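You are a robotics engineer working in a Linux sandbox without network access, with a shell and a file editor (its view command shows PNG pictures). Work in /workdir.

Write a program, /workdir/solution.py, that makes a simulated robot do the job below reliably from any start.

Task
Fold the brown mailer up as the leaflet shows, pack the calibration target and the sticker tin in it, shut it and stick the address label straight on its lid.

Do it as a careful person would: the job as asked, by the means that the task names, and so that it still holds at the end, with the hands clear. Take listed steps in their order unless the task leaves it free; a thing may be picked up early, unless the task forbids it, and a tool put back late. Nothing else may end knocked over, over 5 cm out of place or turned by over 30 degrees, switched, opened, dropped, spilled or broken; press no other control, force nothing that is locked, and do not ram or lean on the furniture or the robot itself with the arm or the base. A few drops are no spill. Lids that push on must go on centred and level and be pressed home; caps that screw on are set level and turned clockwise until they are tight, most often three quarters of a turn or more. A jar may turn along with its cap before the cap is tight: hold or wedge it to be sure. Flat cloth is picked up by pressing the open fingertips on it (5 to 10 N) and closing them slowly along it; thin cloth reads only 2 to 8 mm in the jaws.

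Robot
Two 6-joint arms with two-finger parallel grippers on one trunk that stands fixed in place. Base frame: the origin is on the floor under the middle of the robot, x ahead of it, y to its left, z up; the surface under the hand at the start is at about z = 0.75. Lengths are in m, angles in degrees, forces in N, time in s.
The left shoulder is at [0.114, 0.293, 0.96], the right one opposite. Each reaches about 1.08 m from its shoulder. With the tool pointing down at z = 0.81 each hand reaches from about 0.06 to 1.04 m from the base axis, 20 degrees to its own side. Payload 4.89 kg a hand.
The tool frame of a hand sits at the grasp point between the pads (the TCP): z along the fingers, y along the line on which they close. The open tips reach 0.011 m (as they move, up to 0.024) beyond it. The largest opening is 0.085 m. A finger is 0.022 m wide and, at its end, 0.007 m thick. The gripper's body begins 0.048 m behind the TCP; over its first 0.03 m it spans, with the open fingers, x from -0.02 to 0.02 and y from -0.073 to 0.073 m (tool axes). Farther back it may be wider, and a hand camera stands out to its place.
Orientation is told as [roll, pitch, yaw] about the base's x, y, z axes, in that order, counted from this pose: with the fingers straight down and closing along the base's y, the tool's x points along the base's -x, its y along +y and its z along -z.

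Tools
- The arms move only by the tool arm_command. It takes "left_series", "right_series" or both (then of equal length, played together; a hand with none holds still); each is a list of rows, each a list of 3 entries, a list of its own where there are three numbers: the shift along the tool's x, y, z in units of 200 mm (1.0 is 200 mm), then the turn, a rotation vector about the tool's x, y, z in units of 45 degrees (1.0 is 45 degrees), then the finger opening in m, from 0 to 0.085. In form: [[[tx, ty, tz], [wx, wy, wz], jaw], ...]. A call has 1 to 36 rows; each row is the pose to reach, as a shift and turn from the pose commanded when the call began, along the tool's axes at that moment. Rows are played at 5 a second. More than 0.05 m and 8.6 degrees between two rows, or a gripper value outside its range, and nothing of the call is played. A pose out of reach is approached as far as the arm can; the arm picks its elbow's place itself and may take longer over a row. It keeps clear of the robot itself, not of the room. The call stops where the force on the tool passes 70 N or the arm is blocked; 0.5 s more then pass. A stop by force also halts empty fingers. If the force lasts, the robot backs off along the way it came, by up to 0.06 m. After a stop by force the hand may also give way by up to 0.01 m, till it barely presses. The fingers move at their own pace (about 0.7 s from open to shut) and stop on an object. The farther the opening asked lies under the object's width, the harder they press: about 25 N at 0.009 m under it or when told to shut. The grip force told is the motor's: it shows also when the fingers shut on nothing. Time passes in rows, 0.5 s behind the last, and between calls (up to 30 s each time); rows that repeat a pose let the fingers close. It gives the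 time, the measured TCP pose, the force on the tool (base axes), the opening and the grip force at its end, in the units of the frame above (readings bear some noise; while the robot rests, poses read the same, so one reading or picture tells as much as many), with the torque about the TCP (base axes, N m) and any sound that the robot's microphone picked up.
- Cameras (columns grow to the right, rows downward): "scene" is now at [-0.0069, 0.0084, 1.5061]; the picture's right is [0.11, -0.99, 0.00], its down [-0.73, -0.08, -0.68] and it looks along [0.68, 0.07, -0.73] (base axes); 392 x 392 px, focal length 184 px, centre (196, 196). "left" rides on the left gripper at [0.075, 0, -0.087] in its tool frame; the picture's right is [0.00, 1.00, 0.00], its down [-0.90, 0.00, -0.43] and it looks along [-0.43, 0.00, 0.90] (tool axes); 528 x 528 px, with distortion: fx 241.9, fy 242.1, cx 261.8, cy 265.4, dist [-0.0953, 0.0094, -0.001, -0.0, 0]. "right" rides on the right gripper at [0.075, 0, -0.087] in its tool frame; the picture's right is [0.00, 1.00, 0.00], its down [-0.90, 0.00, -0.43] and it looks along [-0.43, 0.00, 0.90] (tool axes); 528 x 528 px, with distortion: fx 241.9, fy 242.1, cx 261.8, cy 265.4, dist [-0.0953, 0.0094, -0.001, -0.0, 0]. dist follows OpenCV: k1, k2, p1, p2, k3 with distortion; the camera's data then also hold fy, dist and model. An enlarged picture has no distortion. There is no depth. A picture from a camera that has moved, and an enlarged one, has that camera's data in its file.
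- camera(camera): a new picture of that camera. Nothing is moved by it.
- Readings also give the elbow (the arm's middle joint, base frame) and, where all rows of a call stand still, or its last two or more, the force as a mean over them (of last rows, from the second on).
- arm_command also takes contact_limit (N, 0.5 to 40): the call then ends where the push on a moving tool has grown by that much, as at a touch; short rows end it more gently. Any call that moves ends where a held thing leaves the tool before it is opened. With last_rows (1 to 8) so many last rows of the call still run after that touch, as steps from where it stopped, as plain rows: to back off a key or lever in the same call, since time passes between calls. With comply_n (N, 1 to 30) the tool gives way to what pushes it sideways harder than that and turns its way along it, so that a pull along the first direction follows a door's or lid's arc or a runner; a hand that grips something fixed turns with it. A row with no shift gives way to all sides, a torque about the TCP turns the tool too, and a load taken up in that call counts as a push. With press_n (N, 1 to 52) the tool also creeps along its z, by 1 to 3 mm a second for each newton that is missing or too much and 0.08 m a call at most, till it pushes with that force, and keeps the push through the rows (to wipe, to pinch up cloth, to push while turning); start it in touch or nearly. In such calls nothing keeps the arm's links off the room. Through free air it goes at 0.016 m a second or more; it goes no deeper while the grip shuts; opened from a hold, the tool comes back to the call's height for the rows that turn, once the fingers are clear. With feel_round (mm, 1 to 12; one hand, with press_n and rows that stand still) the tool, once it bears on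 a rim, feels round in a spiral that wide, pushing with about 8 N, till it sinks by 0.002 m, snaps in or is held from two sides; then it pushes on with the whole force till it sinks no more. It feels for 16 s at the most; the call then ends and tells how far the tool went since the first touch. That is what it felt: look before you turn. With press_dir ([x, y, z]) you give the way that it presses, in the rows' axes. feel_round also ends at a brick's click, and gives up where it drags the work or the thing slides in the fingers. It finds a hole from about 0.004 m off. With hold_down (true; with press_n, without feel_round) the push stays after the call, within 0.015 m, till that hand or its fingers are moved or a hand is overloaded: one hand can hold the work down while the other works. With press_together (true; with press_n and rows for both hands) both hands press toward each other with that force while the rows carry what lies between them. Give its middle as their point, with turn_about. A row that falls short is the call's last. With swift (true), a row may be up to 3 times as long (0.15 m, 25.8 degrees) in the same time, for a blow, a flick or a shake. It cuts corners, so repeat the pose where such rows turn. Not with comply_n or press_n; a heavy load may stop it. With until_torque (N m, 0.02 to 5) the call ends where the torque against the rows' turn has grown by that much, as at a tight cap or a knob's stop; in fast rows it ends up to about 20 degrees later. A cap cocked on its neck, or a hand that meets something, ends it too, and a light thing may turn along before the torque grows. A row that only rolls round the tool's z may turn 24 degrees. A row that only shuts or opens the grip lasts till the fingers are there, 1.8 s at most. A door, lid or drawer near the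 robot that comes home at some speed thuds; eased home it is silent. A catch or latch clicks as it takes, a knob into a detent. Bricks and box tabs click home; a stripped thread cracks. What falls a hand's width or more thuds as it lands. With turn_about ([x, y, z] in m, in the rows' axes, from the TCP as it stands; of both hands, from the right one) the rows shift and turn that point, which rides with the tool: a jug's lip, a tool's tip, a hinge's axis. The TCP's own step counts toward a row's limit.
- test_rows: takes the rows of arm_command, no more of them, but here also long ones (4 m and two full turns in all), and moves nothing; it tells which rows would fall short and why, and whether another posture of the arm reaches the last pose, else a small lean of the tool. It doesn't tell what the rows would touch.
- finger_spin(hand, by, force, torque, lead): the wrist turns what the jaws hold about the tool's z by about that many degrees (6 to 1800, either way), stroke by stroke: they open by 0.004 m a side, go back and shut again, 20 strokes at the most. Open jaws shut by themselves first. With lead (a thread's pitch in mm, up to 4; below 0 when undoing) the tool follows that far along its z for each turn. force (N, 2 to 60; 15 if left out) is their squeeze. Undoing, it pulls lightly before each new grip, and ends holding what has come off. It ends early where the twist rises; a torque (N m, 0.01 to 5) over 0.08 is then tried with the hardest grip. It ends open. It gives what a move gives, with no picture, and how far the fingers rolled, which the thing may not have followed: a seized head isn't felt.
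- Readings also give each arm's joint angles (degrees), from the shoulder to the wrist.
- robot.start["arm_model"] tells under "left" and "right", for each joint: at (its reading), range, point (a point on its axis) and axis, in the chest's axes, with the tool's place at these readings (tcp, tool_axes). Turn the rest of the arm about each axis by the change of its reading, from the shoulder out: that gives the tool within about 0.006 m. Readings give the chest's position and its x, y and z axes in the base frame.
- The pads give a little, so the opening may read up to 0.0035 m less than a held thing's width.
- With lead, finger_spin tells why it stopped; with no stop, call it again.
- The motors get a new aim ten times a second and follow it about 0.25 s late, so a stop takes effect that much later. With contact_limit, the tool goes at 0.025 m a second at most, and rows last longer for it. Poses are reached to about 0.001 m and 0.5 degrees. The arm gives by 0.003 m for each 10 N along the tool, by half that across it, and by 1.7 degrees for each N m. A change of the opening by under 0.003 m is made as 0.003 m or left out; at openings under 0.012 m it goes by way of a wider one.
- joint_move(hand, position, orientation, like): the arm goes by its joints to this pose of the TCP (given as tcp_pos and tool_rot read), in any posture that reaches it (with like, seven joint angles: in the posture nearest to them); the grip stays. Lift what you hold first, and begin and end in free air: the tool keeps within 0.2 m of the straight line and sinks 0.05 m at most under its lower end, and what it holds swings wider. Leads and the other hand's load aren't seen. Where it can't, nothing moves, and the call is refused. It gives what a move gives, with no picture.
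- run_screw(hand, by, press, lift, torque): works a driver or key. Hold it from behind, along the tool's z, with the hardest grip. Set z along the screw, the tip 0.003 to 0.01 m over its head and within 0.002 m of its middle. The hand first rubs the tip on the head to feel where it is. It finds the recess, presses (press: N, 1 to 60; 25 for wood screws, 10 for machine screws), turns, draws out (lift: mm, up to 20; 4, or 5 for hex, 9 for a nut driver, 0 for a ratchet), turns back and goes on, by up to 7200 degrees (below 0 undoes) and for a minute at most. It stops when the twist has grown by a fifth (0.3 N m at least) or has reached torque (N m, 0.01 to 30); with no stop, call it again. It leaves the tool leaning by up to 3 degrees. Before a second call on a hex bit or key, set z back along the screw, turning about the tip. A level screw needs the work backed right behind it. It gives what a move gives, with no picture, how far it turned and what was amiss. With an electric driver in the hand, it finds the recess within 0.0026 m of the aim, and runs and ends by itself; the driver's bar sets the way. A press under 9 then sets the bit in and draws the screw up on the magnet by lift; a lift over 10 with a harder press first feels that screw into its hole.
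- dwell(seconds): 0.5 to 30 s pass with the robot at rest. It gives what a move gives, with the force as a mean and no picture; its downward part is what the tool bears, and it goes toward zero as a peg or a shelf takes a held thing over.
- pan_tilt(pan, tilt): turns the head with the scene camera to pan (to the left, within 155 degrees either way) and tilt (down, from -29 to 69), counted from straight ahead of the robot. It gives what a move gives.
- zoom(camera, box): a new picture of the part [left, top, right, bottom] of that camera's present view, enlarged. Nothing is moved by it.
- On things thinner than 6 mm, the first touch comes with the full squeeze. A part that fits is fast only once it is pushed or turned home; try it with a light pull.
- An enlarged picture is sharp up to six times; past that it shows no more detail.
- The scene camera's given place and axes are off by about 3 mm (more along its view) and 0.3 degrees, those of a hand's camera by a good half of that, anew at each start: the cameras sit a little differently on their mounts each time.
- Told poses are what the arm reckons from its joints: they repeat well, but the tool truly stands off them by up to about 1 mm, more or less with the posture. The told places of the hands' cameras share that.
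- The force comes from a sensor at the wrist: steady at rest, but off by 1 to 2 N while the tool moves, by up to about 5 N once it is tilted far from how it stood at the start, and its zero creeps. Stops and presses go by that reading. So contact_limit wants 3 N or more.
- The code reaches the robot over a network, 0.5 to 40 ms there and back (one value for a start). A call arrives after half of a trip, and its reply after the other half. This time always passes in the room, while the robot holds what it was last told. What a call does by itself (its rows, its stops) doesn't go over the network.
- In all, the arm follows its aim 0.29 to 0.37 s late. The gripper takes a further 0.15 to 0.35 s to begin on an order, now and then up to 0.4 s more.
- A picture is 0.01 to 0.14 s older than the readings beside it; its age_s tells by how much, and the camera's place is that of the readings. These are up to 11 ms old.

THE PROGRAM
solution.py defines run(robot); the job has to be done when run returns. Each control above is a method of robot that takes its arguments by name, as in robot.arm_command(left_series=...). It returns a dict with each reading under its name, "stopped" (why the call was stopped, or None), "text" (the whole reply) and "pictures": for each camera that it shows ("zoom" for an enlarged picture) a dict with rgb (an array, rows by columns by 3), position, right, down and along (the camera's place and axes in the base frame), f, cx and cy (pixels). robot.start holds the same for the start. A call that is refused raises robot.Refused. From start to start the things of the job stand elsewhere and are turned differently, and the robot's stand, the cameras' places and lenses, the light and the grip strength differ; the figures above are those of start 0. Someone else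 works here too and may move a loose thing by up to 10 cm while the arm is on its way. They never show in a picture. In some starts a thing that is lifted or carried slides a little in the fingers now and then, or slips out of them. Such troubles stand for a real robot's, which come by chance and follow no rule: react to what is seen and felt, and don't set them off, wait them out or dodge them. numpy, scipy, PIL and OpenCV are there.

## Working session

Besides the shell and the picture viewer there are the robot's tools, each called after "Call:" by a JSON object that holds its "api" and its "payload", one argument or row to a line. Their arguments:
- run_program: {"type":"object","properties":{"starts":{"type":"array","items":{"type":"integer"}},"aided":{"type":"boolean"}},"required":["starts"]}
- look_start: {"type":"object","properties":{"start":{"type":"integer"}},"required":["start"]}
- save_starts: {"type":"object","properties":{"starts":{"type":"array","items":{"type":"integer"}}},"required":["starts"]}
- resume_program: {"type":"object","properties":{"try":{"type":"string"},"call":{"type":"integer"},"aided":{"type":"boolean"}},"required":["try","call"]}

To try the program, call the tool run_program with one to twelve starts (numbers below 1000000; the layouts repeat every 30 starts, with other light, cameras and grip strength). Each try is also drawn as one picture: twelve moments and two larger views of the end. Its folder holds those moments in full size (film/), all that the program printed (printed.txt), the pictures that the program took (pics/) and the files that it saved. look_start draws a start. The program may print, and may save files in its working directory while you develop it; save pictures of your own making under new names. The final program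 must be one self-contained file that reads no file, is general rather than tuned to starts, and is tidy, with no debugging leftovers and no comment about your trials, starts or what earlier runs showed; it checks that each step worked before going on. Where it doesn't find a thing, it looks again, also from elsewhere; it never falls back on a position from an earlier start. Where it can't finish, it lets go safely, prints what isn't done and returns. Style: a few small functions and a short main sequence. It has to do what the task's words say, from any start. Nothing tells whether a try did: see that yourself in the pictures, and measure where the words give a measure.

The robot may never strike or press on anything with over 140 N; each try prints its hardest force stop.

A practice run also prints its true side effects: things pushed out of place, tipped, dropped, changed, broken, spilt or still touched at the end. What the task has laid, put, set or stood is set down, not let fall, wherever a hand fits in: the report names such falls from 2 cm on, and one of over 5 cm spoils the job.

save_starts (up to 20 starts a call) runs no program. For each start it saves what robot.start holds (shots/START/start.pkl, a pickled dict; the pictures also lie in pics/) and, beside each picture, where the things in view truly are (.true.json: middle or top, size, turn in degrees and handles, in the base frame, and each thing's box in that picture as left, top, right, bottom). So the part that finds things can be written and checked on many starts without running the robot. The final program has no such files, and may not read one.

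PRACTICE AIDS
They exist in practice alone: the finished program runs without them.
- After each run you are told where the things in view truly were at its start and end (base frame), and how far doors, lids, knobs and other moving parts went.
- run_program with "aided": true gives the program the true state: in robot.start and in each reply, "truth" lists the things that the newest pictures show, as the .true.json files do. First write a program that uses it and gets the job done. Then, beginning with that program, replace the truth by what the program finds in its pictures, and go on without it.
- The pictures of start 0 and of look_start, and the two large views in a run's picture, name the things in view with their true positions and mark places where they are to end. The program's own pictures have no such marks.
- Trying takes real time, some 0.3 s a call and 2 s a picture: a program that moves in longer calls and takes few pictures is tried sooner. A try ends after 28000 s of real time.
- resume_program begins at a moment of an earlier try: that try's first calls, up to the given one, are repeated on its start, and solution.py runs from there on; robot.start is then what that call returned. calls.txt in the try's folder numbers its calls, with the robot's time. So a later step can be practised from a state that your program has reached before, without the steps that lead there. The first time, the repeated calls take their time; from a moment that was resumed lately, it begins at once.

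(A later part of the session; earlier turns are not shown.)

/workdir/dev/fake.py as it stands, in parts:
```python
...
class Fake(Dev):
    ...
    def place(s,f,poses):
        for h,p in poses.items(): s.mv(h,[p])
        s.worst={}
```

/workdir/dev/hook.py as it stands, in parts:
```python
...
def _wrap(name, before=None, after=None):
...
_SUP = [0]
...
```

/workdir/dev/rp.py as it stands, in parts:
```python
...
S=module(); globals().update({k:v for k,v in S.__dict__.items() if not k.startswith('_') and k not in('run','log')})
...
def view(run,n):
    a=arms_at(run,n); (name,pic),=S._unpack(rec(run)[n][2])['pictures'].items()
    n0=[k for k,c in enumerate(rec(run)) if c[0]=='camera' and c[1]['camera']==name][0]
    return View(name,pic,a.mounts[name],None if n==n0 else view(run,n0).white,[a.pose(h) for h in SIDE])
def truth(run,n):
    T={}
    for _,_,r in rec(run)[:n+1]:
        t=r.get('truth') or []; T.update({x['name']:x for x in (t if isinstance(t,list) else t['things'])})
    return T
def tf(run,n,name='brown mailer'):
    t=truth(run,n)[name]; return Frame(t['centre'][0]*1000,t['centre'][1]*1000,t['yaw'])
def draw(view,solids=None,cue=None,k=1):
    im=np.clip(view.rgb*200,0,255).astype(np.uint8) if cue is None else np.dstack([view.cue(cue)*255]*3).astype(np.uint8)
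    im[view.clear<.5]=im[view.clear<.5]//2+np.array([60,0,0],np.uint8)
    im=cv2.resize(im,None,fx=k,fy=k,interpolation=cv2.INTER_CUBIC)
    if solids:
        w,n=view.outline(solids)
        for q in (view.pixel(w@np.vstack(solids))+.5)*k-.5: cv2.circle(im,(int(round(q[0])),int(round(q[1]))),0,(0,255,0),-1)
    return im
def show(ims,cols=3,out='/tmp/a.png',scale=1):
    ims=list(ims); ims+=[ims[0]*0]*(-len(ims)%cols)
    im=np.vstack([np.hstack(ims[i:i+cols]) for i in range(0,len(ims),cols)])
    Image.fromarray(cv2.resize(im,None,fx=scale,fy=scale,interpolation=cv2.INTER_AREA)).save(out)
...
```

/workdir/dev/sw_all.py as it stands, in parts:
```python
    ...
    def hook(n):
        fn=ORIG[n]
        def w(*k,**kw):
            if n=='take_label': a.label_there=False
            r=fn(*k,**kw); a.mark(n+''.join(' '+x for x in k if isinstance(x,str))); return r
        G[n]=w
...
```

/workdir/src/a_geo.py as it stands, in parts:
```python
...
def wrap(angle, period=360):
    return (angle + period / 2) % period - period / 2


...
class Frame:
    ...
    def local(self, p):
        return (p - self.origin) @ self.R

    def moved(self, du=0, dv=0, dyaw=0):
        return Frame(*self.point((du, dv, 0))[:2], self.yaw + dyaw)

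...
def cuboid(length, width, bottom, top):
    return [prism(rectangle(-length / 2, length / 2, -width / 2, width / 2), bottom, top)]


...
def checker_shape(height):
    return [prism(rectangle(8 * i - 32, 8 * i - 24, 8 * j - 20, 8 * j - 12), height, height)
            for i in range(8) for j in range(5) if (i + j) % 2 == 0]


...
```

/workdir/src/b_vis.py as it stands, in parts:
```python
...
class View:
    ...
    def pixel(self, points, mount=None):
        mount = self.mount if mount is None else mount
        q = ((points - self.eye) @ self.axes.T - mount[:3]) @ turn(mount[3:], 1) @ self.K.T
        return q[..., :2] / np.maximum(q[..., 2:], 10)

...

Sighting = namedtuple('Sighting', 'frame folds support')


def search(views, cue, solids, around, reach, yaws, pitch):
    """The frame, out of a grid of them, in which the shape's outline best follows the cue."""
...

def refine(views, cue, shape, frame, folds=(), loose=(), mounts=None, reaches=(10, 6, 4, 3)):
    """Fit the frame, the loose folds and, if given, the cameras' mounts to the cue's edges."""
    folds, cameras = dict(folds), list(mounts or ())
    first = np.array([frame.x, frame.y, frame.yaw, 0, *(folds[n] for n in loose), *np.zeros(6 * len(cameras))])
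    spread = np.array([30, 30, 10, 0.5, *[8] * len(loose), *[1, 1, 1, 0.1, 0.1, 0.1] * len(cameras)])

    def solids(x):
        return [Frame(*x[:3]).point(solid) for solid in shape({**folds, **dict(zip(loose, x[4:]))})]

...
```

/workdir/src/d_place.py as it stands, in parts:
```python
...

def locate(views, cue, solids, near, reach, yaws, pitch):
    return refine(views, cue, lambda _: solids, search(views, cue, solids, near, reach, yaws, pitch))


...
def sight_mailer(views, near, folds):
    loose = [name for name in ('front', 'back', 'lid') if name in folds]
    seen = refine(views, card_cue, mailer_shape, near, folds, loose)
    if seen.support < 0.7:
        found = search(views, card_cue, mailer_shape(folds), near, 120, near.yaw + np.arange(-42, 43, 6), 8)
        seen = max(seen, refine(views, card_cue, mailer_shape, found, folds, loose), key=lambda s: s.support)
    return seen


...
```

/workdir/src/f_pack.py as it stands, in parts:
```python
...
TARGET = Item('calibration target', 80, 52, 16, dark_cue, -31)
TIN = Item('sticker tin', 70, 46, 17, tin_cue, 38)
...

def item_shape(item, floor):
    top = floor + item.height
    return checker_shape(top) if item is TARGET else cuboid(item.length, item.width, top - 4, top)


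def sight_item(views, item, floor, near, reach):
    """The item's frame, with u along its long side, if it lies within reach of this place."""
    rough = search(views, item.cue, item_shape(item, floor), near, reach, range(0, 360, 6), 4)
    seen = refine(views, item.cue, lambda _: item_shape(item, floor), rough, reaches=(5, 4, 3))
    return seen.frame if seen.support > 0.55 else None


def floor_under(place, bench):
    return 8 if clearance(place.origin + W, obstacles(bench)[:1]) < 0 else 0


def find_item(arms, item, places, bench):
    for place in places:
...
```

```bash
cd /workdir; cat src/g_shut.py src/h_label.py src/z_main.py; cat dev/mk.sh
```

```text
# ---------------------------------------------------------------- shutting the lid

def fold_wing(arms, f, hand):
    """One hand holds the lid's top while the other overbends a wing."""
    s, holder = SIDE[hand], OTHER[hand]

    def pinch(back, jaw):
        return f.pose((-s * (45 + back * sin(25)), 51.5, 145 + back * cos(25)), lean(-s * 25, 0, -s * U), jaw)

    def at(angle):
        return flap_push(f, lean(s * (48 - 36 * ramp(angle, 40, 110)), -25), s, 1, (76.8 * s, 51.5, 118), angle)

    R = lean(s * 48, -25)
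    arms.go({holder: [pinch(90, 50)], hand: [f.pose((s * 175, 0, 150), R), f.pose((s * 170, 85, 125), R)]})
    arms.move(holder, pinch(0, 50), *[pinch(0, 0)] * 3, step=25)
    require(1.5 < arms.pose(holder).jaw < 5, 'the lid is not in the fingers')
    arms.move(hand, *map(at, [*range(-25, 160, 10), 163, 170]))
    arms.wait(3)
    arms.move(hand, *map(at, (150, 130, 110, 90, 70)), f.pose((s * 150, -10, 170), lean(s * 30, -15)))
    arms.move(holder, *[pinch(0, 45)] * 2, pinch(90, 45))


def tuck_axes(lid, tuck):
    """The tuck flap's crease, its direction and the way it is pushed in, at these folds."""
    angle = lid + tuck
    return (np.array([0, 51.5 - 99.8 * sin(lid), 59.5 + 99.8 * cos(lid)]),
            W * cos(angle) - V * sin(angle), -V * cos(angle) - W * sin(angle))


def backstop(f, v=53.5, w=42):
    R = lean(-55, 38)
    return f.pose(against((0, v, w), -V, R), R)


def crease_tuck(arms, f):
    """The left hand stands behind the mailer, where it stays, while the right one bends the tuck flap."""
    def grip(tuck, jaw=0, back=0):
        crease, along, _ = tuck_axes(0, tuck)
        z = -along * cos(30) - U * sin(30)
        return f.pose(crease + 15 * U + 22 * along - z * back, pointing(z, U), jaw)

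    arms.go({'right': [grip(0, 50, 70)],
             'left': [f.pose((-170, 40, 170), lean(-30, 10)), f.pose((-120, 100, 110), lean(-50, 25)), backstop(f, 75, 50)]})
    arms.go({'right': [grip(0, 50), *[grip(0)] * 3], 'left': [backstop(f)]}, step=25)
    require(1.5 < arms.pose('right').jaw < 5, 'the tuck flap is not in the fingers')
    arms.move('right', *map(grip, range(7, 85, 7)))
    arms.wait(4)
    arms.move('right', grip(75), grip(65), *[grip(60, 30)] * 2, grip(60, 30, 50))


def close_lid(arms, f):
    """One finger on the tuck flap and one on the lid steer the flap in behind the front wall."""
    jaw = 40

    def straddle(lid, tuck, rise=0):
        crease, along, push = tuck_axes(lid, tuck)
        finger = 28 * along - 1.5 * push
        tilt = max(0, lid - np.degrees(np.arccos((1.5 - finger @ (V * cos(lid) + W * sin(lid))) / jaw)))
        return f.pose(crease + finger + (V * cos(tilt) + W * sin(tilt)) * jaw / 2 + W * rise, lean(0, -tilt, U), jaw)

    def press(lid):
        finger = np.array([0, 51.5, 59.5]) + 80 * (W * cos(lid) - V * sin(lid)) + 1.5 * (V * cos(lid) + W * sin(lid))
        return f.pose(finger - (V * cos(12) + W * sin(12)) * jaw / 2, lean(0, -12, U), jaw)

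    arms.move('right', f.pose((30, -20, 235), lean(20, -35, U), jaw), straddle(0, 42, 30), straddle(0, 42))
    arms.move('right', *[straddle(*a) for a in ((2, 60), (5, 75), (10, 87), (18, 94), (26, 99), (34, 105), (42, 111),
                                                (49, 117), (54, 120), (58, 121), (62, 120), (66, 115), (69, 109))], step=10)
    arms.move('right', *map(press, (71, 74, 77, 80, 83, 86, 88, 90)))
    arms.move('right', press(96), step=2, contact_limit=10)
    arms.wait(4)
    arms.move('right', press(80), press(60), step=10)
    arms.move('left', backstop(f, 80, 50), f.pose((-150, 100, 130), lean(-40, 20)))


# ---------------------------------------------------------------- the label

LABEL_TILT, LID_TOP, LABEL_PLACE = 33, 59.5, 21


def label_shape(w, tilt=0):
    """The label with its far edge at this height and its near edge raised."""
    flat = cuboid(70, 44, 0, 0)[0] - 22 * V
    return [flat @ turn(U, -tilt).T + (0, 22, w)]


def label_grip(g, w, jaw=0, tilt=LABEL_TILT, back=0):
    """Fingertips over and under the near edge of a label placed as in label_shape; askew, to spare the elbow."""
    slope = turn(U, -LABEL_TILT)
    near_edge = (0, 22, w) + 44 * (W * sin(tilt) - V * cos(tilt))
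    return g.pose(near_edge + slope @ V * (11 - back), slope @ turn(W, -30) @ pointing(V, U), jaw)


def sight_label(views, near, w, tilt=0):
    seen = locate(views, white_cue, label_shape(w, tilt), near, 30, near.yaw + np.arange(-21, 22, 3), 3)
    return seen.frame if seen.support > 0.55 else None


def find_label(arms, feeder):
    for height in (260, 340):
        arms.move('right', overhead(feeder, height, 24))
        feeder = find_feeder(arms.look('right'), feeder, 130) or feeder
        arms.move('right', feeder.pose((0, -90, 170), lean(0, -20), 24))
        label = sight_label(arms.look('right'), feeder.moved(0, -61), 75.4)
        if label:
            return label
    raise Failed('the label is not in sight')


def take_label(arms, g):
    """Peel the label off the feeder by its overhanging edge."""
    arms.move('right', label_grip(g, 150, 24, 0, 10), label_grip(g, 75.4, 24, 0, 30))
    arms.move('right', label_grip(g, 75.4, 24, 0), *[label_grip(g, 75.4, 12, tilt) for tilt in (0, 0, 0, 6, 12, 18, 25)],
              *[label_grip(g, 75.4)] * 4, step=10)
    arms.move('right', label_grip(g, 85), step=2)
    arms.move('right', label_grip(g, 115), step=5)


def lid_touch(f, u, v, w, R):
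    return f.pose(against((u, v, w), -W, R), R)


def lay_label(arms, f):
    """Line the held label up over the lid, lay its far edge on and pin it there while the fingers let go."""
    R, g = lean(-12, 25, -U), f.moved(LABEL_PLACE, -3)
    arms.go({'left': [f.pose((-50, 30, 200), lean(-40, 0)), lid_touch(f, 0, 60, 130, R)],
             'right': [label_grip(g.moved(80, 10), 115), label_grip(g, 110), label_grip(g, 72)]})
    seen = sight_label(arms.look('left'), g.moved(0, 3), 72, LABEL_TILT)
    require(seen, 'the label is not in the fingers')
    g = f.moved(LABEL_PLACE, 0, g.yaw - seen.yaw).moved(*seen.local(g.origin)[:2])
    arms.move('right', label_grip(g, 70), label_grip(g, 57), step=3)
    arms.move('left', lid_touch(f, LABEL_PLACE, 25, 85, R), lid_touch(f, LABEL_PLACE, 17, 66, R))
    arms.move('left', lid_touch(f, LABEL_PLACE, 17, 50, R), step=2, contact_limit=6)
    slack = shifted(arms.aim['right'], g.R @ (0, 4 * sin(LABEL_TILT), 4 * cos(LABEL_TILT)), 14)
    arms.move('right', *[slack] * 4, shifted(slack, g.R @ (0, -30, 6)), step=4)
    arms.move('right', shifted(slack, g.R @ (50, -30, 70)), overhead(f, 240, aside=220))
    arms.move('left', lid_touch(f, LABEL_PLACE, 17, 80, R))


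def press_label(arms, f):
    R = lean(camera=-U)
    arms.move('left', f.pose((LABEL_PLACE, 0, 80), R), f.pose((LABEL_PLACE, 0, 66), R))
    arms.move('left', f.pose((LABEL_PLACE, 0, 50), R), step=2, contact_limit=6)
    w = f.local(arms.tip('left'))[2] - 2
    arms.move('left', *[f.pose((LABEL_PLACE + u, v, w + rise), R)
                        for u in (0, -24, 24) for v in (15, 0, -15) for rise in (8, 8, 0, 0, 8)],
              f.pose((0, 0, 130), R))


def stick_label(arms, f, bench):
    take_label(arms, find_label(arms, bench.feeder))
    f = find_mailer(arms, f, SHUT, ['left']).frame
    lay_label(arms, f)
    press_label(arms, f)
    f = find_mailer(arms, f, SHUT).frame
    label = sight_label(arms.look(*SIDE), f.moved(LABEL_PLACE), LID_TOP)
    require(label and abs(wrap(label.yaw - f.yaw)) < 5, 'the label does not lie straight on the lid')


# ---------------------------------------------------------------- the job

def stand_long_walls(arms, f):
    raise_front_wall(arms, f)
    crease_back_wall(arms, f)
    f = find_mailer(arms, f, {'front': 82, 'back': 45, 'lid': 0}).frame
    raise_back_wall(arms, f)
    return find_mailer(arms, f, WALLS).frame


def close_ends(arms, f, bench):
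    """Fold the ears in and the side walls over them, with one hand always holding the front wall."""
    def swap_hands(holder, folds):
        seen = find_mailer(arms, f, folds, [OTHER[holder]]).frame
        leave_wall(arms, seen, holder)
        take_wall(arms, seen, OTHER[holder])
        return square_up(arms, seen, OTHER[holder], bench.edge)

    take_wall(arms, f, 'right')
    f = square_up(arms, f, 'right', bench.edge)
    fold_ears(arms, f, 'left')
    f = swap_hands('right', {**WALLS, **ears('left')})
    fold_ears(arms, f, 'right')
    f = find_mailer(arms, f, {**WALLS, **ears('left'), **ears('right')}, ['right']).frame
    right_back_wall(arms, f, 'right')
    raise_side_wall(arms, f, 'right')
    lock_side_wall(arms, f, 'right')
    f = swap_hands('left', {**WALLS, **ears('left'), **ears('right'), **side_wall('right')})
    raise_side_wall(arms, f, 'left')
    lock_side_wall(arms, f, 'left')
    f = square_up(arms, f, 'right', bench.edge, 75)
    leave_wall(arms, f, 'right')
    return find_mailer(arms, f, TRAY).frame


def shut(arms, f):
    f = find_mailer(arms, f, TRAY).frame
    fold_wing(arms, f, 'right')
    fold_wing(arms, f, 'left')
    f = find_mailer(arms, f, WINGED).frame
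    crease_tuck(arms, f)
    close_lid(arms, f)
    return find_mailer(arms, f, SHUT).frame


def let_go(arms):
    """Set down whatever is held and lift the hands away."""
    for hand in SIDE:
        arms.resync(hand)
        jaw = arms.pose(hand).jaw
        if jaw > 30 and arms.state[f'{hand}_grip_force'] > 5:
            arms.move(hand, shifted(arms.aim[hand], (TABLE - arms.tip(hand)) * W), step=5, contact_limit=4)
        loose = arms.aim[hand]._replace(jaw=min(jaw + 12, 85))
        arms.move(hand, loose, loose, loose, shifted(loose, W * max(TABLE + 200 - loose.p[2], 0)))


def run(robot):
    arms = Arms(robot)
    to_do = ['fold the mailer', 'pack the calibration target', 'pack the sticker tin', 'shut the lid', 'stick the label on']
    try:
        bench, f = survey(arms)
        f = bring_to_station(arms, f, choose_station(bench), bench)
        f = close_ends(arms, stand_long_walls(arms, f), bench)
        to_do.pop(0)
        for item in (TARGET, TIN):
            f = pack(arms, item, f, bench)
            to_do.pop(0)
        f = shut(arms, f)
        to_do.pop(0)
        stick_label(arms, f, bench)
        print('The mailer is folded, packed, shut and labelled.')
    except (Failed, robot.Refused) as trouble:
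        print(f'Stopped because {trouble}. Not done: {", ".join(to_do)}.')
        with suppress(Failed, robot.Refused):
            let_go(arms)
#!/bin/bash
# mk.sh [final | "STOP_AT list" "REPLAY tuple"]
cd /workdir; cat src/[a-z]_*.py > solution.py
[ "$1" = final ] && exit
cat dev/hook.py >> solution.py; echo "STOP_AT = ${1:-[]}; REPLAY = ${2:-None}" >> solution.py
python3 -m pyflakes solution.py 2>/dev/null | grep -v "_P\b"; python3 -m py_compile solution.py
```

```bash
cd /workdir; cat dev/hook.py dev/rp.py dev/lg.sh; ls runs | tail; ls runs/038_start0 runs/038_start0/film; dev/lg.sh 038 | head -150; nproc; free -g
```

```text
# ================= dev hooks
import pickle as _pk, time as _tm, traceback as _tb
_LOG = []
def log(*a):
    _LOG.append(' '.join(str(x) for x in a))
    if _P.echo: print(_LOG[-1])
    else: open('log.txt', 'w').write('\n'.join(_LOG) + '\n')
def _pack(r):
    r = dict(r)
    if r.get('pictures'): r['pictures'] = {k: {**p, 'rgb': cv2.imencode('.png', np.ascontiguousarray(p['rgb']))[1]} for k, p in r['pictures'].items()}
    return r
def _unpack(r):
    r = dict(r)
    if r.get('pictures'): r['pictures'] = {k: {**p, 'rgb': cv2.imdecode(p['rgb'], 1)} for k, p in r['pictures'].items()}
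    return r
class _Stop(BaseException): pass
class _Proxy:
    def __init__(s, robot, old=None, upto=0):
        s.r, s.n, s.old, s.upto, s.truth, s.t = robot, 0, old, upto, {}, 0
        s.echo = False; s.Refused = robot.Refused if robot else ZeroDivisionError
        s.rec = [old[0] if old else ('start', {}, _pack(robot.start))]; s.start = _unpack(s.rec[0][2]); s.see(s.start)
    def see(s, r):
        T = r.get('truth') or []; T = T if isinstance(T, list) else T['things']
        s.truth.update({t['name']: t for t in T}); s.t = r.get('time_s', s.t)
    def __getattr__(s, name):
        def call(**kw):
            s.n += 1
            if s.n <= s.upto:
                if s.old[s.n][0] != name: log('!! replay mismatch', s.n, name, s.old[s.n][0]); raise _Stop
                s.rec.append(s.old[s.n]); r = _unpack(s.old[s.n][2])
            else:
                if not s.r: raise _Stop
                try: r = getattr(s.r, name)(**kw)
                except s.Refused as e: log(f'#{s.n} REFUSED', e); raise
                s.rec.append((name, kw, _pack(r)))
            s.see(r)
            heard = [l for l in r['text'].split('\n') if 'heard' in l or 'out of reach' in l]
            big = [f'{h[0]}F{np.round(r[h + "_wrist_force"])}' for h in SIDE if h + '_wrist_force' in r and np.linalg.norm(r[h + '_wrist_force']) > 36 and name != 'camera']
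            if r.get('stopped') or heard or big: log(f'   #{s.n}', str(r.get('stopped') or '')[:70], *[h[:60] for h in heard], *big)
            return r
        return call
_NAMES = {'front wall': 'front', 'back wall': 'back', 'lid': 'lid', 'tuck flap': 'tuck', **{f'{h} {a}': f'{h[0].upper()}{b}' for h in SIDE for a, b in (('outer wall', 'out'), ('wall top', 'top'), ('inner wall', 'in'), ('front ear', 'fe'), ('back ear', 'be'), ('lid wing', 'wing'))}}
def _tf(name):
    t = _P.truth.get(name); return t and Frame(t['centre'][0] * 1000, t['centre'][1] * 1000, t['yaw'])
def _err(f, name, per=360):
    g = _tf(name)
    if not f: return 'None'
    return '(%.1f,%.1f,%.1f)' % (f.x, f.y, f.yaw) + (' err(%.1f,%.1f,%.1f)' % (*g.local(f.origin)[:2], wrap(f.yaw - g.yaw, per)) + (' tilt%d' % _P.truth[name]['tilt'] if _P.truth[name]['tilt'] else '') if g else '')
def _folds(): return ' '.join(f"{_NAMES.get(n[13:], n[13:])}{t['now']:.0f}" for n, t in _P.truth.items() if abs(t.get('now', 0)) > 1.5)
def _wrap(name, before=None, after=None):
    fn = globals().get(name)
    if not fn: return
    def w(*a, **k):
        if before: before(*a, **k)
        r = fn(*a, **k)
        if after: after(r, *a, **k)
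        return r
    globals()[name] = w
def _step(name):
    def before(*a, **k):
        tag = name + ''.join(' ' + (x if isinstance(x, str) else x.name) for x in a if isinstance(x, (str, Item)))
        log(f'#{_P.n} {_P.t:.0f}s {tag}')
        if tag in STOP_AT: raise _Stop
    _wrap(name, before)
for _n in ('survey bring_to_station slide_blank raise_front_wall crease_back_wall raise_back_wall fold_ears right_back_wall raise_side_wall lock_side_wall '
           'pack pick put shut fold_wing crease_tuck close_lid stick_label take_label lay_label press_label let_go').split(): _step(_n)
_wrap('sight_mailer', after=lambda r, *a, **k: log(f'   #{_P.n} mailer', _err(r.frame, 'brown mailer'), 'sup %.2f' % r.support, *[f'{n}={v:.0f}' for n, v in r.folds.items() if v != round(v)], '|', _folds()))
_wrap('sight_item', after=lambda r, v, item, *a, **k: log(f'   #{_P.n}', item.name, _err(r, item.name, 180), 'sup %.2f' % _SUP[0]))
_wrap('sight_label', after=lambda r, *a, **k: log(f'   #{_P.n} label', _err(r, 'address label'), 'sup %.2f' % _SUP[0]))
_wrap('find_feeder', after=lambda r, *a, **k: log(f'   #{_P.n} feeder', _err(r, 'label feeder'), 'sup %.2f' % _SUP[0]))
_wrap('survey', after=lambda r, arms: log('   edge %.1f %.1f' % (r[0].edge.x, r[0].edge.yaw), 'board', _err(r[0].board, 'kitting board', 180), 'blank', _err(r[1], 'brown mailer'), *[np.round(m, 2) for m in arms.mounts.values()]))
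_SUP = [0]
_wrap('refine', after=lambda r, *a, **k: _SUP.__setitem__(0, r.support))
_run = run
def run(robot, replay=None, echo=False):
    global _P
    replay = replay or REPLAY
    old = _pk.load(open(f'/workdir/runs/{replay[0]}/rec.pkl', 'rb')) if replay else None
    _P = _Proxy(robot, old, min(replay[1], len(old) - 1) if replay else 0); _P.echo = echo; t0 = _tm.time()
    def say(*a): log('PRINT', *a)
    globals()['print'] = print if echo else say
    try: _run(_P)
    except _Stop: log('dev stop')
    except Exception: log(_tb.format_exc())
    log(f'end #{_P.n} {_P.t:.0f}s real {_tm.time() - t0:.0f}s cpu {_tm.process_time():.0f}s |', _folds())
    if robot: _pk.dump(_P.rec, open('rec.pkl', 'wb'))
"""offline replay helpers: S = module of the current src + hooks"""
import sys,glob,pickle,types,numpy as np
from PIL import Image
np.set_printoptions(precision=1,suppress=True,linewidth=200)
def module(run=None):
    S=types.ModuleType('S')
    src=open(f'/workdir/runs/{run}/solution.py').read() if run else ''.join(open(f).read() for f in sorted(glob.glob('/workdir/src/[a-z]_*.py')))+open('/workdir/dev/hook.py').read()
    exec(src+'\nSTOP_AT=[];REPLAY=None',S.__dict__); return S
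S=module(); globals().update({k:v for k,v in S.__dict__.items() if not k.startswith('_') and k not in('run','log')})
_R={}
def rec(run):
    if run not in _R: _R[run]=pickle.load(open(f'/workdir/runs/{run}/rec.pkl','rb'))
    return _R[run]
def arms_at(run,n):
    R=rec(run); a=Arms(types.SimpleNamespace(start=R[0][2]))
    for _,_,r in R[1:n+1]: a.state.update({k:v for k,v in r.items() if k!='pictures'})
    L=[l for l in open(f'/workdir/runs/{run}/log.txt') if l.startswith('   edge')]
    if L: a.mounts={h:np.array(x.split(']')[0].split(),float) for h,x in zip(SIDE,L[0].split('[')[1:])}
    return a
def view(run,n):
    a=arms_at(run,n); (name,pic),=S._unpack(rec(run)[n][2])['pictures'].items()
    n0=[k for k,c in enumerate(rec(run)) if c[0]=='camera' and c[1]['camera']==name][0]
    return View(name,pic,a.mounts[name],None if n==n0 else view(run,n0).white,[a.pose(h) for h in SIDE])
def truth(run,n):
    T={}
    for _,_,r in rec(run)[:n+1]:
        t=r.get('truth') or []; T.update({x['name']:x for x in (t if isinstance(t,list) else t['things'])})
    return T
def tf(run,n,name='brown mailer'):
    t=truth(run,n)[name]; return Frame(t['centre'][0]*1000,t['centre'][1]*1000,t['yaw'])
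def draw(view,solids=None,cue=None,k=1):
    im=np.clip(view.rgb*200,0,255).astype(np.uint8) if cue is None else np.dstack([view.cue(cue)*255]*3).astype(np.uint8)
    im[view.clear<.5]=im[view.clear<.5]//2+np.array([60,0,0],np.uint8)
    im=cv2.resize(im,None,fx=k,fy=k,interpolation=cv2.INTER_CUBIC)
    if solids:
        w,n=view.outline(solids)
        for q in (view.pixel(w@np.vstack(solids))+.5)*k-.5: cv2.circle(im,(int(round(q[0])),int(round(q[1]))),0,(0,255,0),-1)
    return im
def show(ims,cols=3,out='/tmp/a.png',scale=1):
    ims=list(ims); ims+=[ims[0]*0]*(-len(ims)%cols)
    im=np.vstack([np.hstack(ims[i:i+cols]) for i in range(0,len(ims),cols)])
    Image.fromarray(cv2.resize(im,None,fx=scale,fy=scale,interpolation=cv2.INTER_AREA)).save(out)
def trace(run,a,b,f=None):
    for n in range(a,b+1):
        if n>=len(rec(run)): break
        name,kw,r=rec(run)[n]
        if name=='camera': continue
        A=arms_at(run,n); g=f or tf(run,n); T=truth(run,n)
        rows=len(kw.get('left_series') or kw.get('right_series') or [])
        hs=[h for h in SIDE if h+'_series' in kw] or list(SIDE)
        m=T.get('brown mailer'); m=m and (g.local(np.array(m['centre'])*1000)[:2].round(),round(wrap(m['yaw']-g.yaw)),m['tilt'])
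        print(n,f'{r["time_s"]:.0f}s',name[:3],rows,*[f'{h[0].upper()}{g.local(A.tip(h))} F{A.force(h)@g.R} j{A.pose(h).jaw:.1f}' for h in hs],(r['stopped'] or '')[:40],'click'*('click' in r['text']),m if f else '',
              ' '.join(f"{S._NAMES.get(k[13:],k[13:])}{t['now']:.0f}" for k,t in T.items() if abs(t.get('now',0))>1.5 and abs(t['now']-truth(run,max(n-1,0)).get(k,{}).get('now',0))>1))
#!/bin/bash
cd /workdir; for d in $( [ -z "$1" ] && ls -d runs/* | tail -1 || for n in "$@"; do ls -d runs/${n}_*; done); do echo "== $d"; cut -c1-230 $d/log.txt; done
035_start1
035_start10
035_start11
035_start14
035_start2
036_start11
036_start9
037_start11
038_start0
038_start1
runs/038_start0:
calls.txt
film
film.png
log.txt
pics
printed.txt
rec.pkl
solution.py

runs/038_start0/film:
00_0s.png
01_36s.png
02_63s.png
03_88s.png
04_118s.png
05_152s.png
06_182s.png
07_227s.png
08_266s.png
09_337s.png
10_397s.png
11_482s.png
== runs/038_start0
#0 0s survey
   #4 feeder (727.5,-169.9,284.2) err(-1.4,-5.4,0.2) sup 0.67
   edge 492.0 -89.8 board (769.2,466.6,72.9) err(2.1,-2.2,-0.1) blank (667.7,172.9,241.0) err(0.2,-0.2,-0.0) [ 1.19  2.1   3.69  0.04  0.01 -0.32] [ 1.25  3.38 -0.02  0.12  0.11 -0.35]
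#8 12s bring_to_station
   #12 mailer (668.6,173.5,241.0) err(-0.8,0.3,0.0) sup 0.94 | 
   #16 mailer (668.8,172.7,241.5) err(-0.1,0.9,0.5) sup 0.84 | 
#16 21s slide_blank
   #24 mailer (515.6,61.0,-90.6) err(-1.1,0.6,0.4) sup 0.95 | 
#24 40s raise_front_wall
   #27 stopped in row 3 (left hand): the force on the tool changed by as much
#31 65s crease_back_wall
   #35 stopped in row 3 (left hand): the force on the tool changed by as much
   #44 mailer (516.1,58.8,-90.5) err(-0.8,1.1,0.5) sup 0.94 front=81 back=31 lid=6 | front80 back34
#44 92s raise_back_wall
   #47 stopped in row 3 (right hand): the force on the tool changed by as muc
   #58 mailer (514.4,59.3,-90.0) err(-1.3,0.4,-0.0) sup 0.92 front=81 back=84 lid=3 | Rbe-10 front80 Lbe-10 back86
#61 134s fold_ears left
   #68 mailer (515.4,57.9,-89.7) err(-0.9,0.4,0.3) sup 0.95 front=86 back=76 lid=1 | Lfe88 Rbe-10 front90 Lbe83 back78
#72 164s fold_ears right
   #79 mailer (515.1,59.3,-89.7) err(-1.3,1.1,0.3) sup 0.95 front=85 back=76 lid=1 | Lfe87 Rbe84 Rfe87 front90 Lbe83 back77
#79 186s right_back_wall right
#82 196s raise_side_wall right
#86 206s lock_side_wall right
   #97 stopped in row 4 (right hand): the force on the tool changed by as muc heard: click
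   #101 mailer (514.3,58.9,-89.7) err(0.1,0.3,0.3) sup 0.95 front=88 back=87 lid=2 | Rin94 Lfe87 Rtop85 Rout90 Rbe89 Rfe89 front90 Lbe83 back88
#105 235s raise_side_wall left
#109 247s lock_side_wall left
   #120 stopped in row 4 (left hand): the force on the tool changed by as much heard: click
   #127 mailer (568.8,60.1,-89.7) err(-1.1,0.8,0.3) sup 0.98 front=91 back=89 lid=1 | Rin94 Lfe89 Rtop85 Rout90 Rbe89 Rfe89 Lin89 Ltop90 Lout90 front90 Lbe89 back88
#127 274s pack calibration target
   #130 calibration target (736.6,479.5,258.2) err(-0.8,1.4,0.2) sup 0.94
#130 278s pick calibration target
   #133 calibration target (736.4,488.8,78.2) err(-9.9,-0.7,0.2) sup 0.91
   #141 mailer (569.0,59.3,-89.7) err(-0.3,1.0,0.3) sup 0.98 front=91 back=89 lid=1 | Rin94 Lfe89 Rtop85 Rout90 Rbe89 Rfe89 Lin89 Ltop90 Lout90 front90 Lbe89 back89
#141 298s put calibration target
   #143 stopped in row 7 (left hand): the force on the tool changed by as much
   #147 calibration target (563.9,90.9,180.0) err(-0.9,-0.9,0.0) sup 0.94
#147 308s pack sticker tin
   #150 sticker tin (815.0,457.1,66.4) err(-1.6,-4.0,0.4) sup 0.70
#150 312s pick sticker tin
   #153 sticker tin (815.5,452.6,66.2) err(2.3,-1.7,0.2) sup 0.73
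   #161 mailer (568.7,59.3,-89.7) err(-0.3,0.7,0.3) sup 0.98 front=90 back=89 lid=1 | Rin94 Lfe89 Rtop85 Rout90 Rbe89 Rfe89 Lin89 Ltop90 Lout90 front90 Lbe89 back89
#161 329s put sticker tin
   #163 stopped in row 8 (left hand): the force on the tool changed by as much
   #167 sticker tin (575.3,23.6,1.1) err(-0.3,-1.6,0.1) sup 0.65
#167 338s shut
   #171 mailer (568.5,59.9,-89.7) err(-0.9,0.5,0.3) sup 0.98 front=91 back=89 lid=1 | Rin94 Lfe89 Rtop85 Rout90 Rbe89 Rfe89 Lin89 Ltop90 Lout90 front90 Lbe89 back89
#171 340s fold_wing right
#177 360s fold_wing left
   #187 mailer (568.3,59.3,-89.3) err(-1.3,1.3,-0.3) sup 0.96 front=91 back=88 lid=3 | Rin94 Lfe89 Rtop85 Rout90 Rbe89 Rfe89 Lin89 Ltop90 Lout90 front90 Lbe89 back90 Rwing95 Lwing97
#187 383s crease_tuck
#192 399s close_lid
   #203 mailer (558.1,59.6,-88.9) err(-1.5,1.1,0.1) sup 0.81 front=91 back=91 lid=78 | Rin94 Lfe89 Rtop85 Rout90 Rbe90 Rfe89 Lin90 Ltop90 Lout90 front89 Lbe89 back91 Rwing95 lid92 Lwing97 tuck88
#203 425s stick_label
   #206 feeder (730.5,-169.2,284.7) err(-1.4,-2.2,0.7) sup 0.61
   #209 label (675.5,-183.6,284.8) err(-1.0,1.8,0.8) sup 0.90
#209 430s take_label
   #216 mailer (557.7,60.0,-88.9) err(-2.0,0.8,0.1) sup 0.98 front=90 back=91 lid=86 | Rin94 Lfe89 Rtop85 Rout90 Rbe90 Rfe89 Lin90 Ltop90 Lout90 front89 Lbe89 back91 Rwing95 lid92 Lwing97 tuck88
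#216 444s lay_label
   #219 label (556.8,37.0,-87.5) err(0.9,-3.3,0.5) tilt35 sup 0.84
   #222 stopped in row 7 (left hand): the force on the tool changed by as much
#225 462s press_label
   #227 stopped in row 5 (left hand): the force on the tool changed by as much
   #233 mailer (558.0,59.5,-88.8) err(-1.4,1.0,0.2) sup 0.93 front=90 back=90 lid=81 | Rin94 Lfe89 Rtop85 Rout90 Rbe90 Rfe89 Lin90 Ltop90 Lout90 front89 Lbe89 back91 Rwing95 lid92 Lwing97 tuck88
   #236 label (558.6,40.5,-87.5) err(-1.4,1.7,0.5) tilt3 sup 0.95
PRINT The mailer is folded, packed, shut and labelled.
end #236 482s real 523s cpu 22s | Rin94 Lfe89 Rtop85 Rout90 Rbe90 Rfe89 Lin90 Ltop90 Lout90 front89 Lbe89 back91 Rwing95 lid92 Lwing97 tuck88
== runs/038_start1
#0 0s survey
   #4 feeder (610.8,-229.5,260.1) err(0.1,2.8,0.1) sup 0.69
   edge 442.0 -90.0 board (567.0,440.3,76.4) err(-2.6,-0.7,0.4) blank (667.7,19.6,-0.2) err(-0.3,0.6,-0.2) [ 2.    0.37  3.5   0.13 -0.05  0.03] [ 2.02  2.13  1.4   0.43 -0.02  0.02]
#8 10s bring_to_station
   #12 mailer (668.4,19.6,-0.2) err(0.4,0.6,-0.2) sup 0.96 | 
   #16 mailer (666.6,20.0,-0.4) err(-1.4,1.0,-0.4) sup 0.84 | 
#16 21s slide_blank
   #25 mailer (466.7,111.7,-88.8) err(-0.7,-0.3,0.2) sup 0.90 | 
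#25 47s raise_front_wall
   #28 stopped in row 3 (left hand): the force on the tool changed by as much
#32 72s crease_back_wall
   #36 stopped in row 3 (left hand): the force on the tool changed by as much
   #45 mailer (467.0,108.2,-88.9) err(-0.2,0.0,0.1) sup 0.96 front=81 back=31 lid=5 | front80 back35
#45 99s raise_back_wall
   #48 stopped in row 3 (right hand): the force on the tool changed by as muc
   #59 mailer (465.6,108.6,-88.5) err(-0.6,-0.4,0.5) sup 0.88 front=81 back=86 lid=3 | Lbe-13 front80 back88 Rbe-13
#62 141s fold_ears left
   #69 mailer (463.2,107.7,-90.0) err(-0.7,-0.8,0.0) sup 0.92 front=86 back=76 lid=2 | Lbe83 Lfe87 front90 back78 Rbe-13
#73 171s fold_ears right
   #80 mailer (464.2,108.4,-89.8) err(-0.4,-0.8,0.2) sup 0.87 front=87 back=77 lid=1 | Lbe83 Lfe87 front90 back78 Rfe88 Rbe83
#80 193s right_back_wall right
#83 203s raise_side_wall right
#87 214s lock_side_wall right
   #98 stopped in row 4 (right hand): the force on the tool changed by as muc heard: click
   #102 mailer (464.6,107.7,-90.0) err(0.3,-0.4,-0.0) sup 0.97 front=84 back=88 lid=1 | Lbe83 Lfe87 front90 back88 Rfe89 Rout90 Rbe89 Rtop90 Rin90
#106 245s raise_side_wall left
#110 257s lock_side_wall left
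   #121 stopped in row 4 (left hand): the force on the tool changed by as much heard: click
   #128 mailer (517.4,108.3,-90.1) err(-0.3,0.4,-0.1) sup 0.98 front=91 back=89 lid=1 | Lbe89 Lfe89 front90 back88 Lout90 Ltop90 Rfe89 Rout90 Rbe89 Rtop89 Rin90 Lin89
#128 285s pack calibration target
   #131 calibration target (604.2,433.7,81.4) err(-0.2,-0.3,0.4) sup 0.94
#131 288s pick calibration target
   #134 calibration target (604.0,434.7,81.3) err(0.6,0.1,0.3) sup 0.97
   #142 mailer (517.7,107.8,-90.1) err(0.2,0.7,-0.1) sup 0.97 front=90 back=89 lid=0 | Lbe89 Lfe89 front90 back89 Lout90 Ltop90 Rfe89 Rout90 Rbe89 Rtop89 Rin90 Lin89
#142 308s put calibration target
   #144 stopped in row 7 (left hand): the force on the tool changed by as much
   #148 calibration target (522.0,138.3,-0.5) err(1.0,0.3,0.5) sup 0.94
#148 317s pack sticker tin
   #151 sticker tin (521.4,453.4,69.1) err(-0.1,-1.5,0.1) sup 0.90
#151 321s pick sticker tin
   #154 sticker tin (519.2,451.0,69.4) err(-3.1,-0.3,0.4) sup 0.73
   #162 mailer (517.6,107.9,-90.1) err(0.1,0.6,-0.1) sup 0.98 front=90 back=89 lid=1 | Lbe89 Lfe89 front90 back89 Lout90 Ltop90 Rfe89 Rout90 Rbe89 Rtop89 Rin90 Lin89
#162 338s put sticker tin
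   #164 stopped in row 7 (left hand): the force on the tool changed by as much
   #168 sticker tin (526.2,71.4,0.9) err(-0.8,0.4,0.9) sup 0.74
#168 347s shut
   #172 mailer (517.5,108.3,-90.0) err(-0.3,0.5,-0.0) sup 0.98 front=91 back=89 lid=1 | Lbe89 Lfe89 front90 back89 Lout90 Ltop90 Rfe89 Rout90 Rbe89 Rtop89 Rin90 Lin89
#172 350s fold_wing right
#178 369s fold_wing left
   #188 mailer (517.2,108.8,-90.1) err(-0.8,0.2,-0.1) sup 0.96 front=91 back=87 lid=3 | Lwing96 Lbe89 Lfe89 front90 back90 Lout90 Ltop90 Rwing96 Rfe89 Rout90 Rbe89 Rtop89 Rin90 Lin89
#188 392s crease_tuck
#193 408s close_lid
   #197 stopped in row 2 (right hand): the held thing left the tool; the comma
   #198 stopped in row 4 (right hand): the force on the tool changed by as muc
   #205 mailer (504.0,109.4,-89.4) err(-0.4,1.0,0.6) sup 0.99 front=91 back=90 lid=86 | Lwing96 tuck88 lid92 Lbe89 Lfe89 front89 back91 Lout90 Ltop90 Rwing96 Rfe89 Rout90 Rbe89 Rtop89 Rin90 Lin89
#205 434s stick_label
   #208 feeder (608.5,-228.1,260.0) err(-0.9,0.4,-0.0) sup 0.65
   #211 label (550.2,-217.1,259.9) err(-1.3,2.0,-0.1) sup 0.92
#211 441s take_label
   #218 mailer (503.7,109.9,-89.4) err(-0.9,0.7,0.6) sup 0.97 front=91 back=90 lid=85 | Lwing96 tuck88 lid92 Lbe89 Lfe89 front89 back91 Lout90 Ltop90 Rwing96 Rfe89 Rout90 Rbe89 Rtop89 Rin90 Lin89
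#218 455s lay_label
   #221 label (505.5,86.5,-89.2) err(0.5,-1.5,0.8) tilt35 sup 0.84
   #224 stopped in row 7 (left hand): the force on the tool changed by as much
#227 474s press_label
   #229 stopped in row 6 (left hand): the force on the tool changed by as much
   #235 mailer (504.0,109.2,-89.3) err(-0.2,-0.0,-0.3) sup 0.96 front=90 back=90 lid=82 | Lwing96 tuck88 lid92 Lbe89 Lfe89 front89 back91 Lout90 Ltop90 Rwing96 Rfe89 Rout90 Rbe89 Rtop89 Rin90 Lin89
   #238 label (505.4,90.4,-89.8) err(-0.4,1.4,0.2) tilt3 sup 0.95
PRINT The mailer is folded, packed, shut and labelled.
end #238 494s real 539s cpu 23s | Lwing96 tuck88 lid92 Lbe89 Lfe89 front89 back91 Lout90 Ltop90 Rwing96 Rfe89 Rout90 Rbe89 Rtop89 Rin90 Lin89
2
               total        used        free      shared  buff/cache   available
Mem:               3           0           3           0           0           3
Swap:              0           0           0
```

```bash
cd /workdir; cat > /tmp/t1.py <<'E'
import sys; sys.path.insert(0,'/workdir/dev')
from rp import *
ims=[]
for run,ns in (('038_start0',(130,133,147,150,153,167)),('038_start1',(131,134,148,151,154,168))):
    for k,n in enumerate(ns):
        v=view(run,n); name='calibration target' if k<3 else 'sticker tin'
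        t=truth(run,n)[name]; c=v.pixel(np.array(t['centre'])*1000)
        if k in (0,3): print(t)
        im=draw(v); d=np.linalg.norm(np.array(t['centre'])*1000-v.eye); r=int(70*242/d)
        im=cv2.copyMakeBorder(im,200,200,200,200,0); x,y=(c+200).astype(int)
        ims.append(cv2.resize(im[y-r:y+r,x-r:x+r],(260,260),interpolation=cv2.INTER_CUBIC))
show(ims,6)
E
python3 /tmp/t1.py
```

```text
{'name': 'calibration target', 'centre': [0.735, 0.479, 0.766], 'size': [0.08, 0.052, 0.016], 'yaw': -102.0, 'tilt': 0, 'foot_top_z': [0.758, 0.774]}
{'name': 'sticker tin', 'centre': [0.818, 0.454, 0.766], 'size': [0.07, 0.046, 0.017], 'yaw': -114.0, 'tilt': 0, 'foot_top_z': [0.758, 0.775]}
{'name': 'calibration target', 'centre': [0.604, 0.434, 0.766], 'size': [0.08, 0.052, 0.016], 'yaw': 81.0, 'tilt': 0, 'foot_top_z': [0.758, 0.774]}
{'name': 'sticker tin', 'centre': [0.52, 0.454, 0.766], 'size': [0.07, 0.046, 0.017], 'yaw': 69.0, 'tilt': 0, 'foot_top_z': [0.758, 0.775]}
```

View /tmp/a.png

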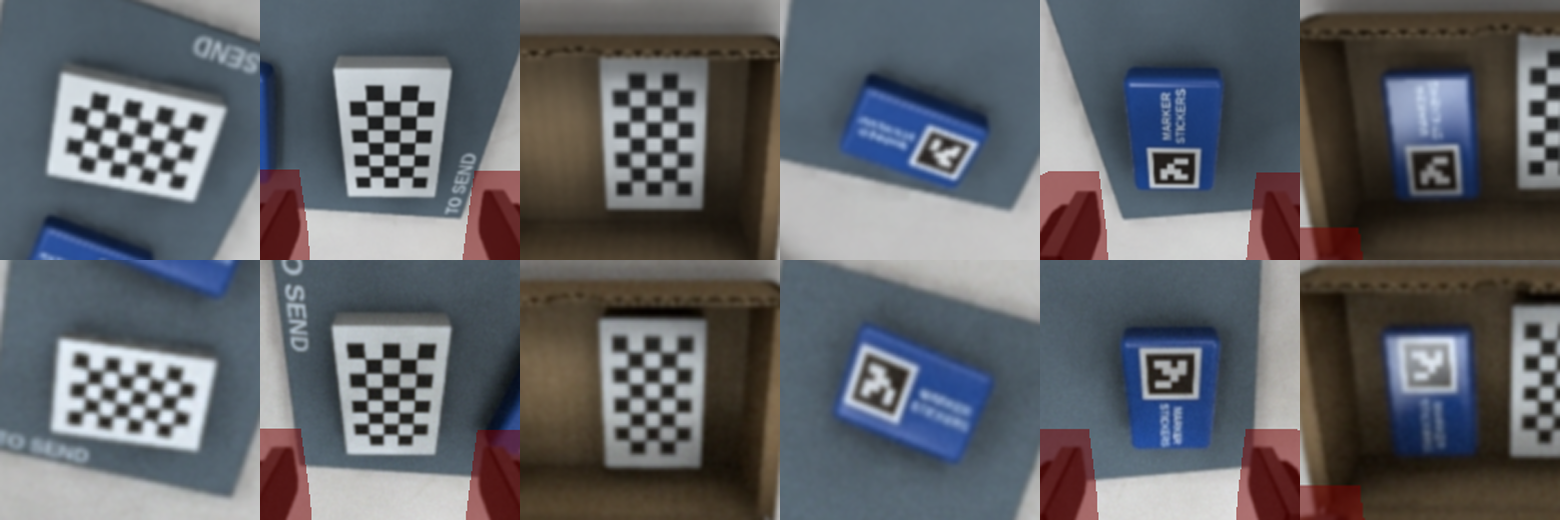

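```bash
cd /workdir; python3 - <<'E'
import re
p='src/f_pack.py'; s=open(p).read()
old=s[s.index('def item_shape'):s.index('def floor_under')]
new='''def sight_item(views, item, floor, near, reach):
    """The item's frame, with u along its long side, if it lies within reach of this place."""
    top = floor + item.height
    solids = checker_shape(top) if item is TARGET else cuboid(item.length - 1, item.width - 1, floor + 1, top - 1)
    seen = locate(views, item.cue, solids, near, reach, range(0, 360, 6), 4, (5, 4, 3))
    if item is TARGET:
        lookalikes = [seen.frame.moved(8 * i, 8 * j, 180 * (i + j)) for i in (-1, 0, 1) for j in (-1, 0, 1)]
        seen = best_of(refine(views, item.cue, lambda _: solids, g, reaches=(3,)) for g in lookalikes)
    return seen.frame if seen.support > 0.5 else None


'''
open(p,'w').write(s.replace(old,new))
p='src/d_place.py'; s=open(p).read()
s=s.replace('''def locate(views, cue, solids, near, reach, yaws, pitch):
    return refine(views, cue, lambda _: solids, search(views, cue, solids, near, reach, yaws, pitch))
''','''def best_of(sightings):
    return max(sightings, key=lambda seen: seen.support)


def locate(views, cue, solids, near, reach, yaws, pitch, reaches=REACHES):
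    return refine(views, cue, lambda _: solids, search(views, cue, solids, near, reach, yaws, pitch), reaches=reaches)
''')
s=s.replace("seen = max(seen, refine(views, card_cue, mailer_shape, found, folds, loose), key=lambda s: s.support)","seen = best_of([seen, refine(views, card_cue, mailer_shape, found, folds, loose)])")
open(p,'w').write(s)
p='src/b_vis.py'; s=open(p).read()
s=s.replace("reaches=(10, 6, 4, 3)):","reaches=REACHES):").replace("Sighting = namedtuple('Sighting', 'frame folds support')\n","Sighting = namedtuple('Sighting', 'frame folds support')\nREACHES = (10, 6, 4, 3)\n")
open(p,'w').write(s)
p='dev/hook.py'; s=open(p).read()
s=s.replace("_run = run\n","_wrap('best_of', after=lambda r, *a, **k: _SUP.__setitem__(0, r.support))\n_run = run\n")
open(p,'w').write(s)
E
cat > /tmp/t2.py <<'E'
import sys,time; sys.path.insert(0,'/workdir/dev')
from rp import *
S.log=lambda *a:None
import types; S._P=types.SimpleNamespace(n=0,truth={},echo=False)
for run,ns in (('038_start0',(130,133,147,150,153,167)),('038_start1',(131,134,148,151,154,168))):
    for k,n in enumerate(ns):
        v=view(run,n); item=TARGET if k<3 else TIN; g=tf(run,n,item.name); t=time.time()
        r=S.sight_item([v],item,3 if k%3==2 else 8,g.moved(5,-7),(130,16,30)[k%3])
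        print(run,n,item.name,g.local(r.origin)[:2],round(wrap(r.yaw-g.yaw,180),1),round(S._SUP[0],2),round(time.time()-t,2))
E
OMP_NUM_THREADS=1 python3 /tmp/t2.py
```

```text
038_start0 130 calibration target [-0.8  1.4] 0.2 0.94 5.05
038_start0 133 calibration target [-2.  -0.6] 0.2 0.97 0.59
038_start0 147 calibration target [-0.9 -0.9] -0.0 0.94 0.69
038_start0 150 sticker tin [-0.6  0.2] 0.0 0.8 2.16
038_start0 153 sticker tin [-2.5 -1.7] 0.2 0.79 0.13
038_start0 167 sticker tin [-2.6 -1. ] 0.3 0.65 0.22
038_start1 131 calibration target [-12.1  -4.3] -89.7 0.66 5.08
038_start1 134 calibration target [0.6 0.1] 0.3 0.97 0.64
038_start1 148 calibration target [0.9 0.3] 0.5 0.94 0.72
038_start1 151 sticker tin [-0.  -1.5] 0.1 0.91 2.47
038_start1 154 sticker tin [ 1.7 -0.3] 0.3 0.87 0.13
038_start1 168 sticker tin [0.9 0.2] 0.6 0.78 0.21
```

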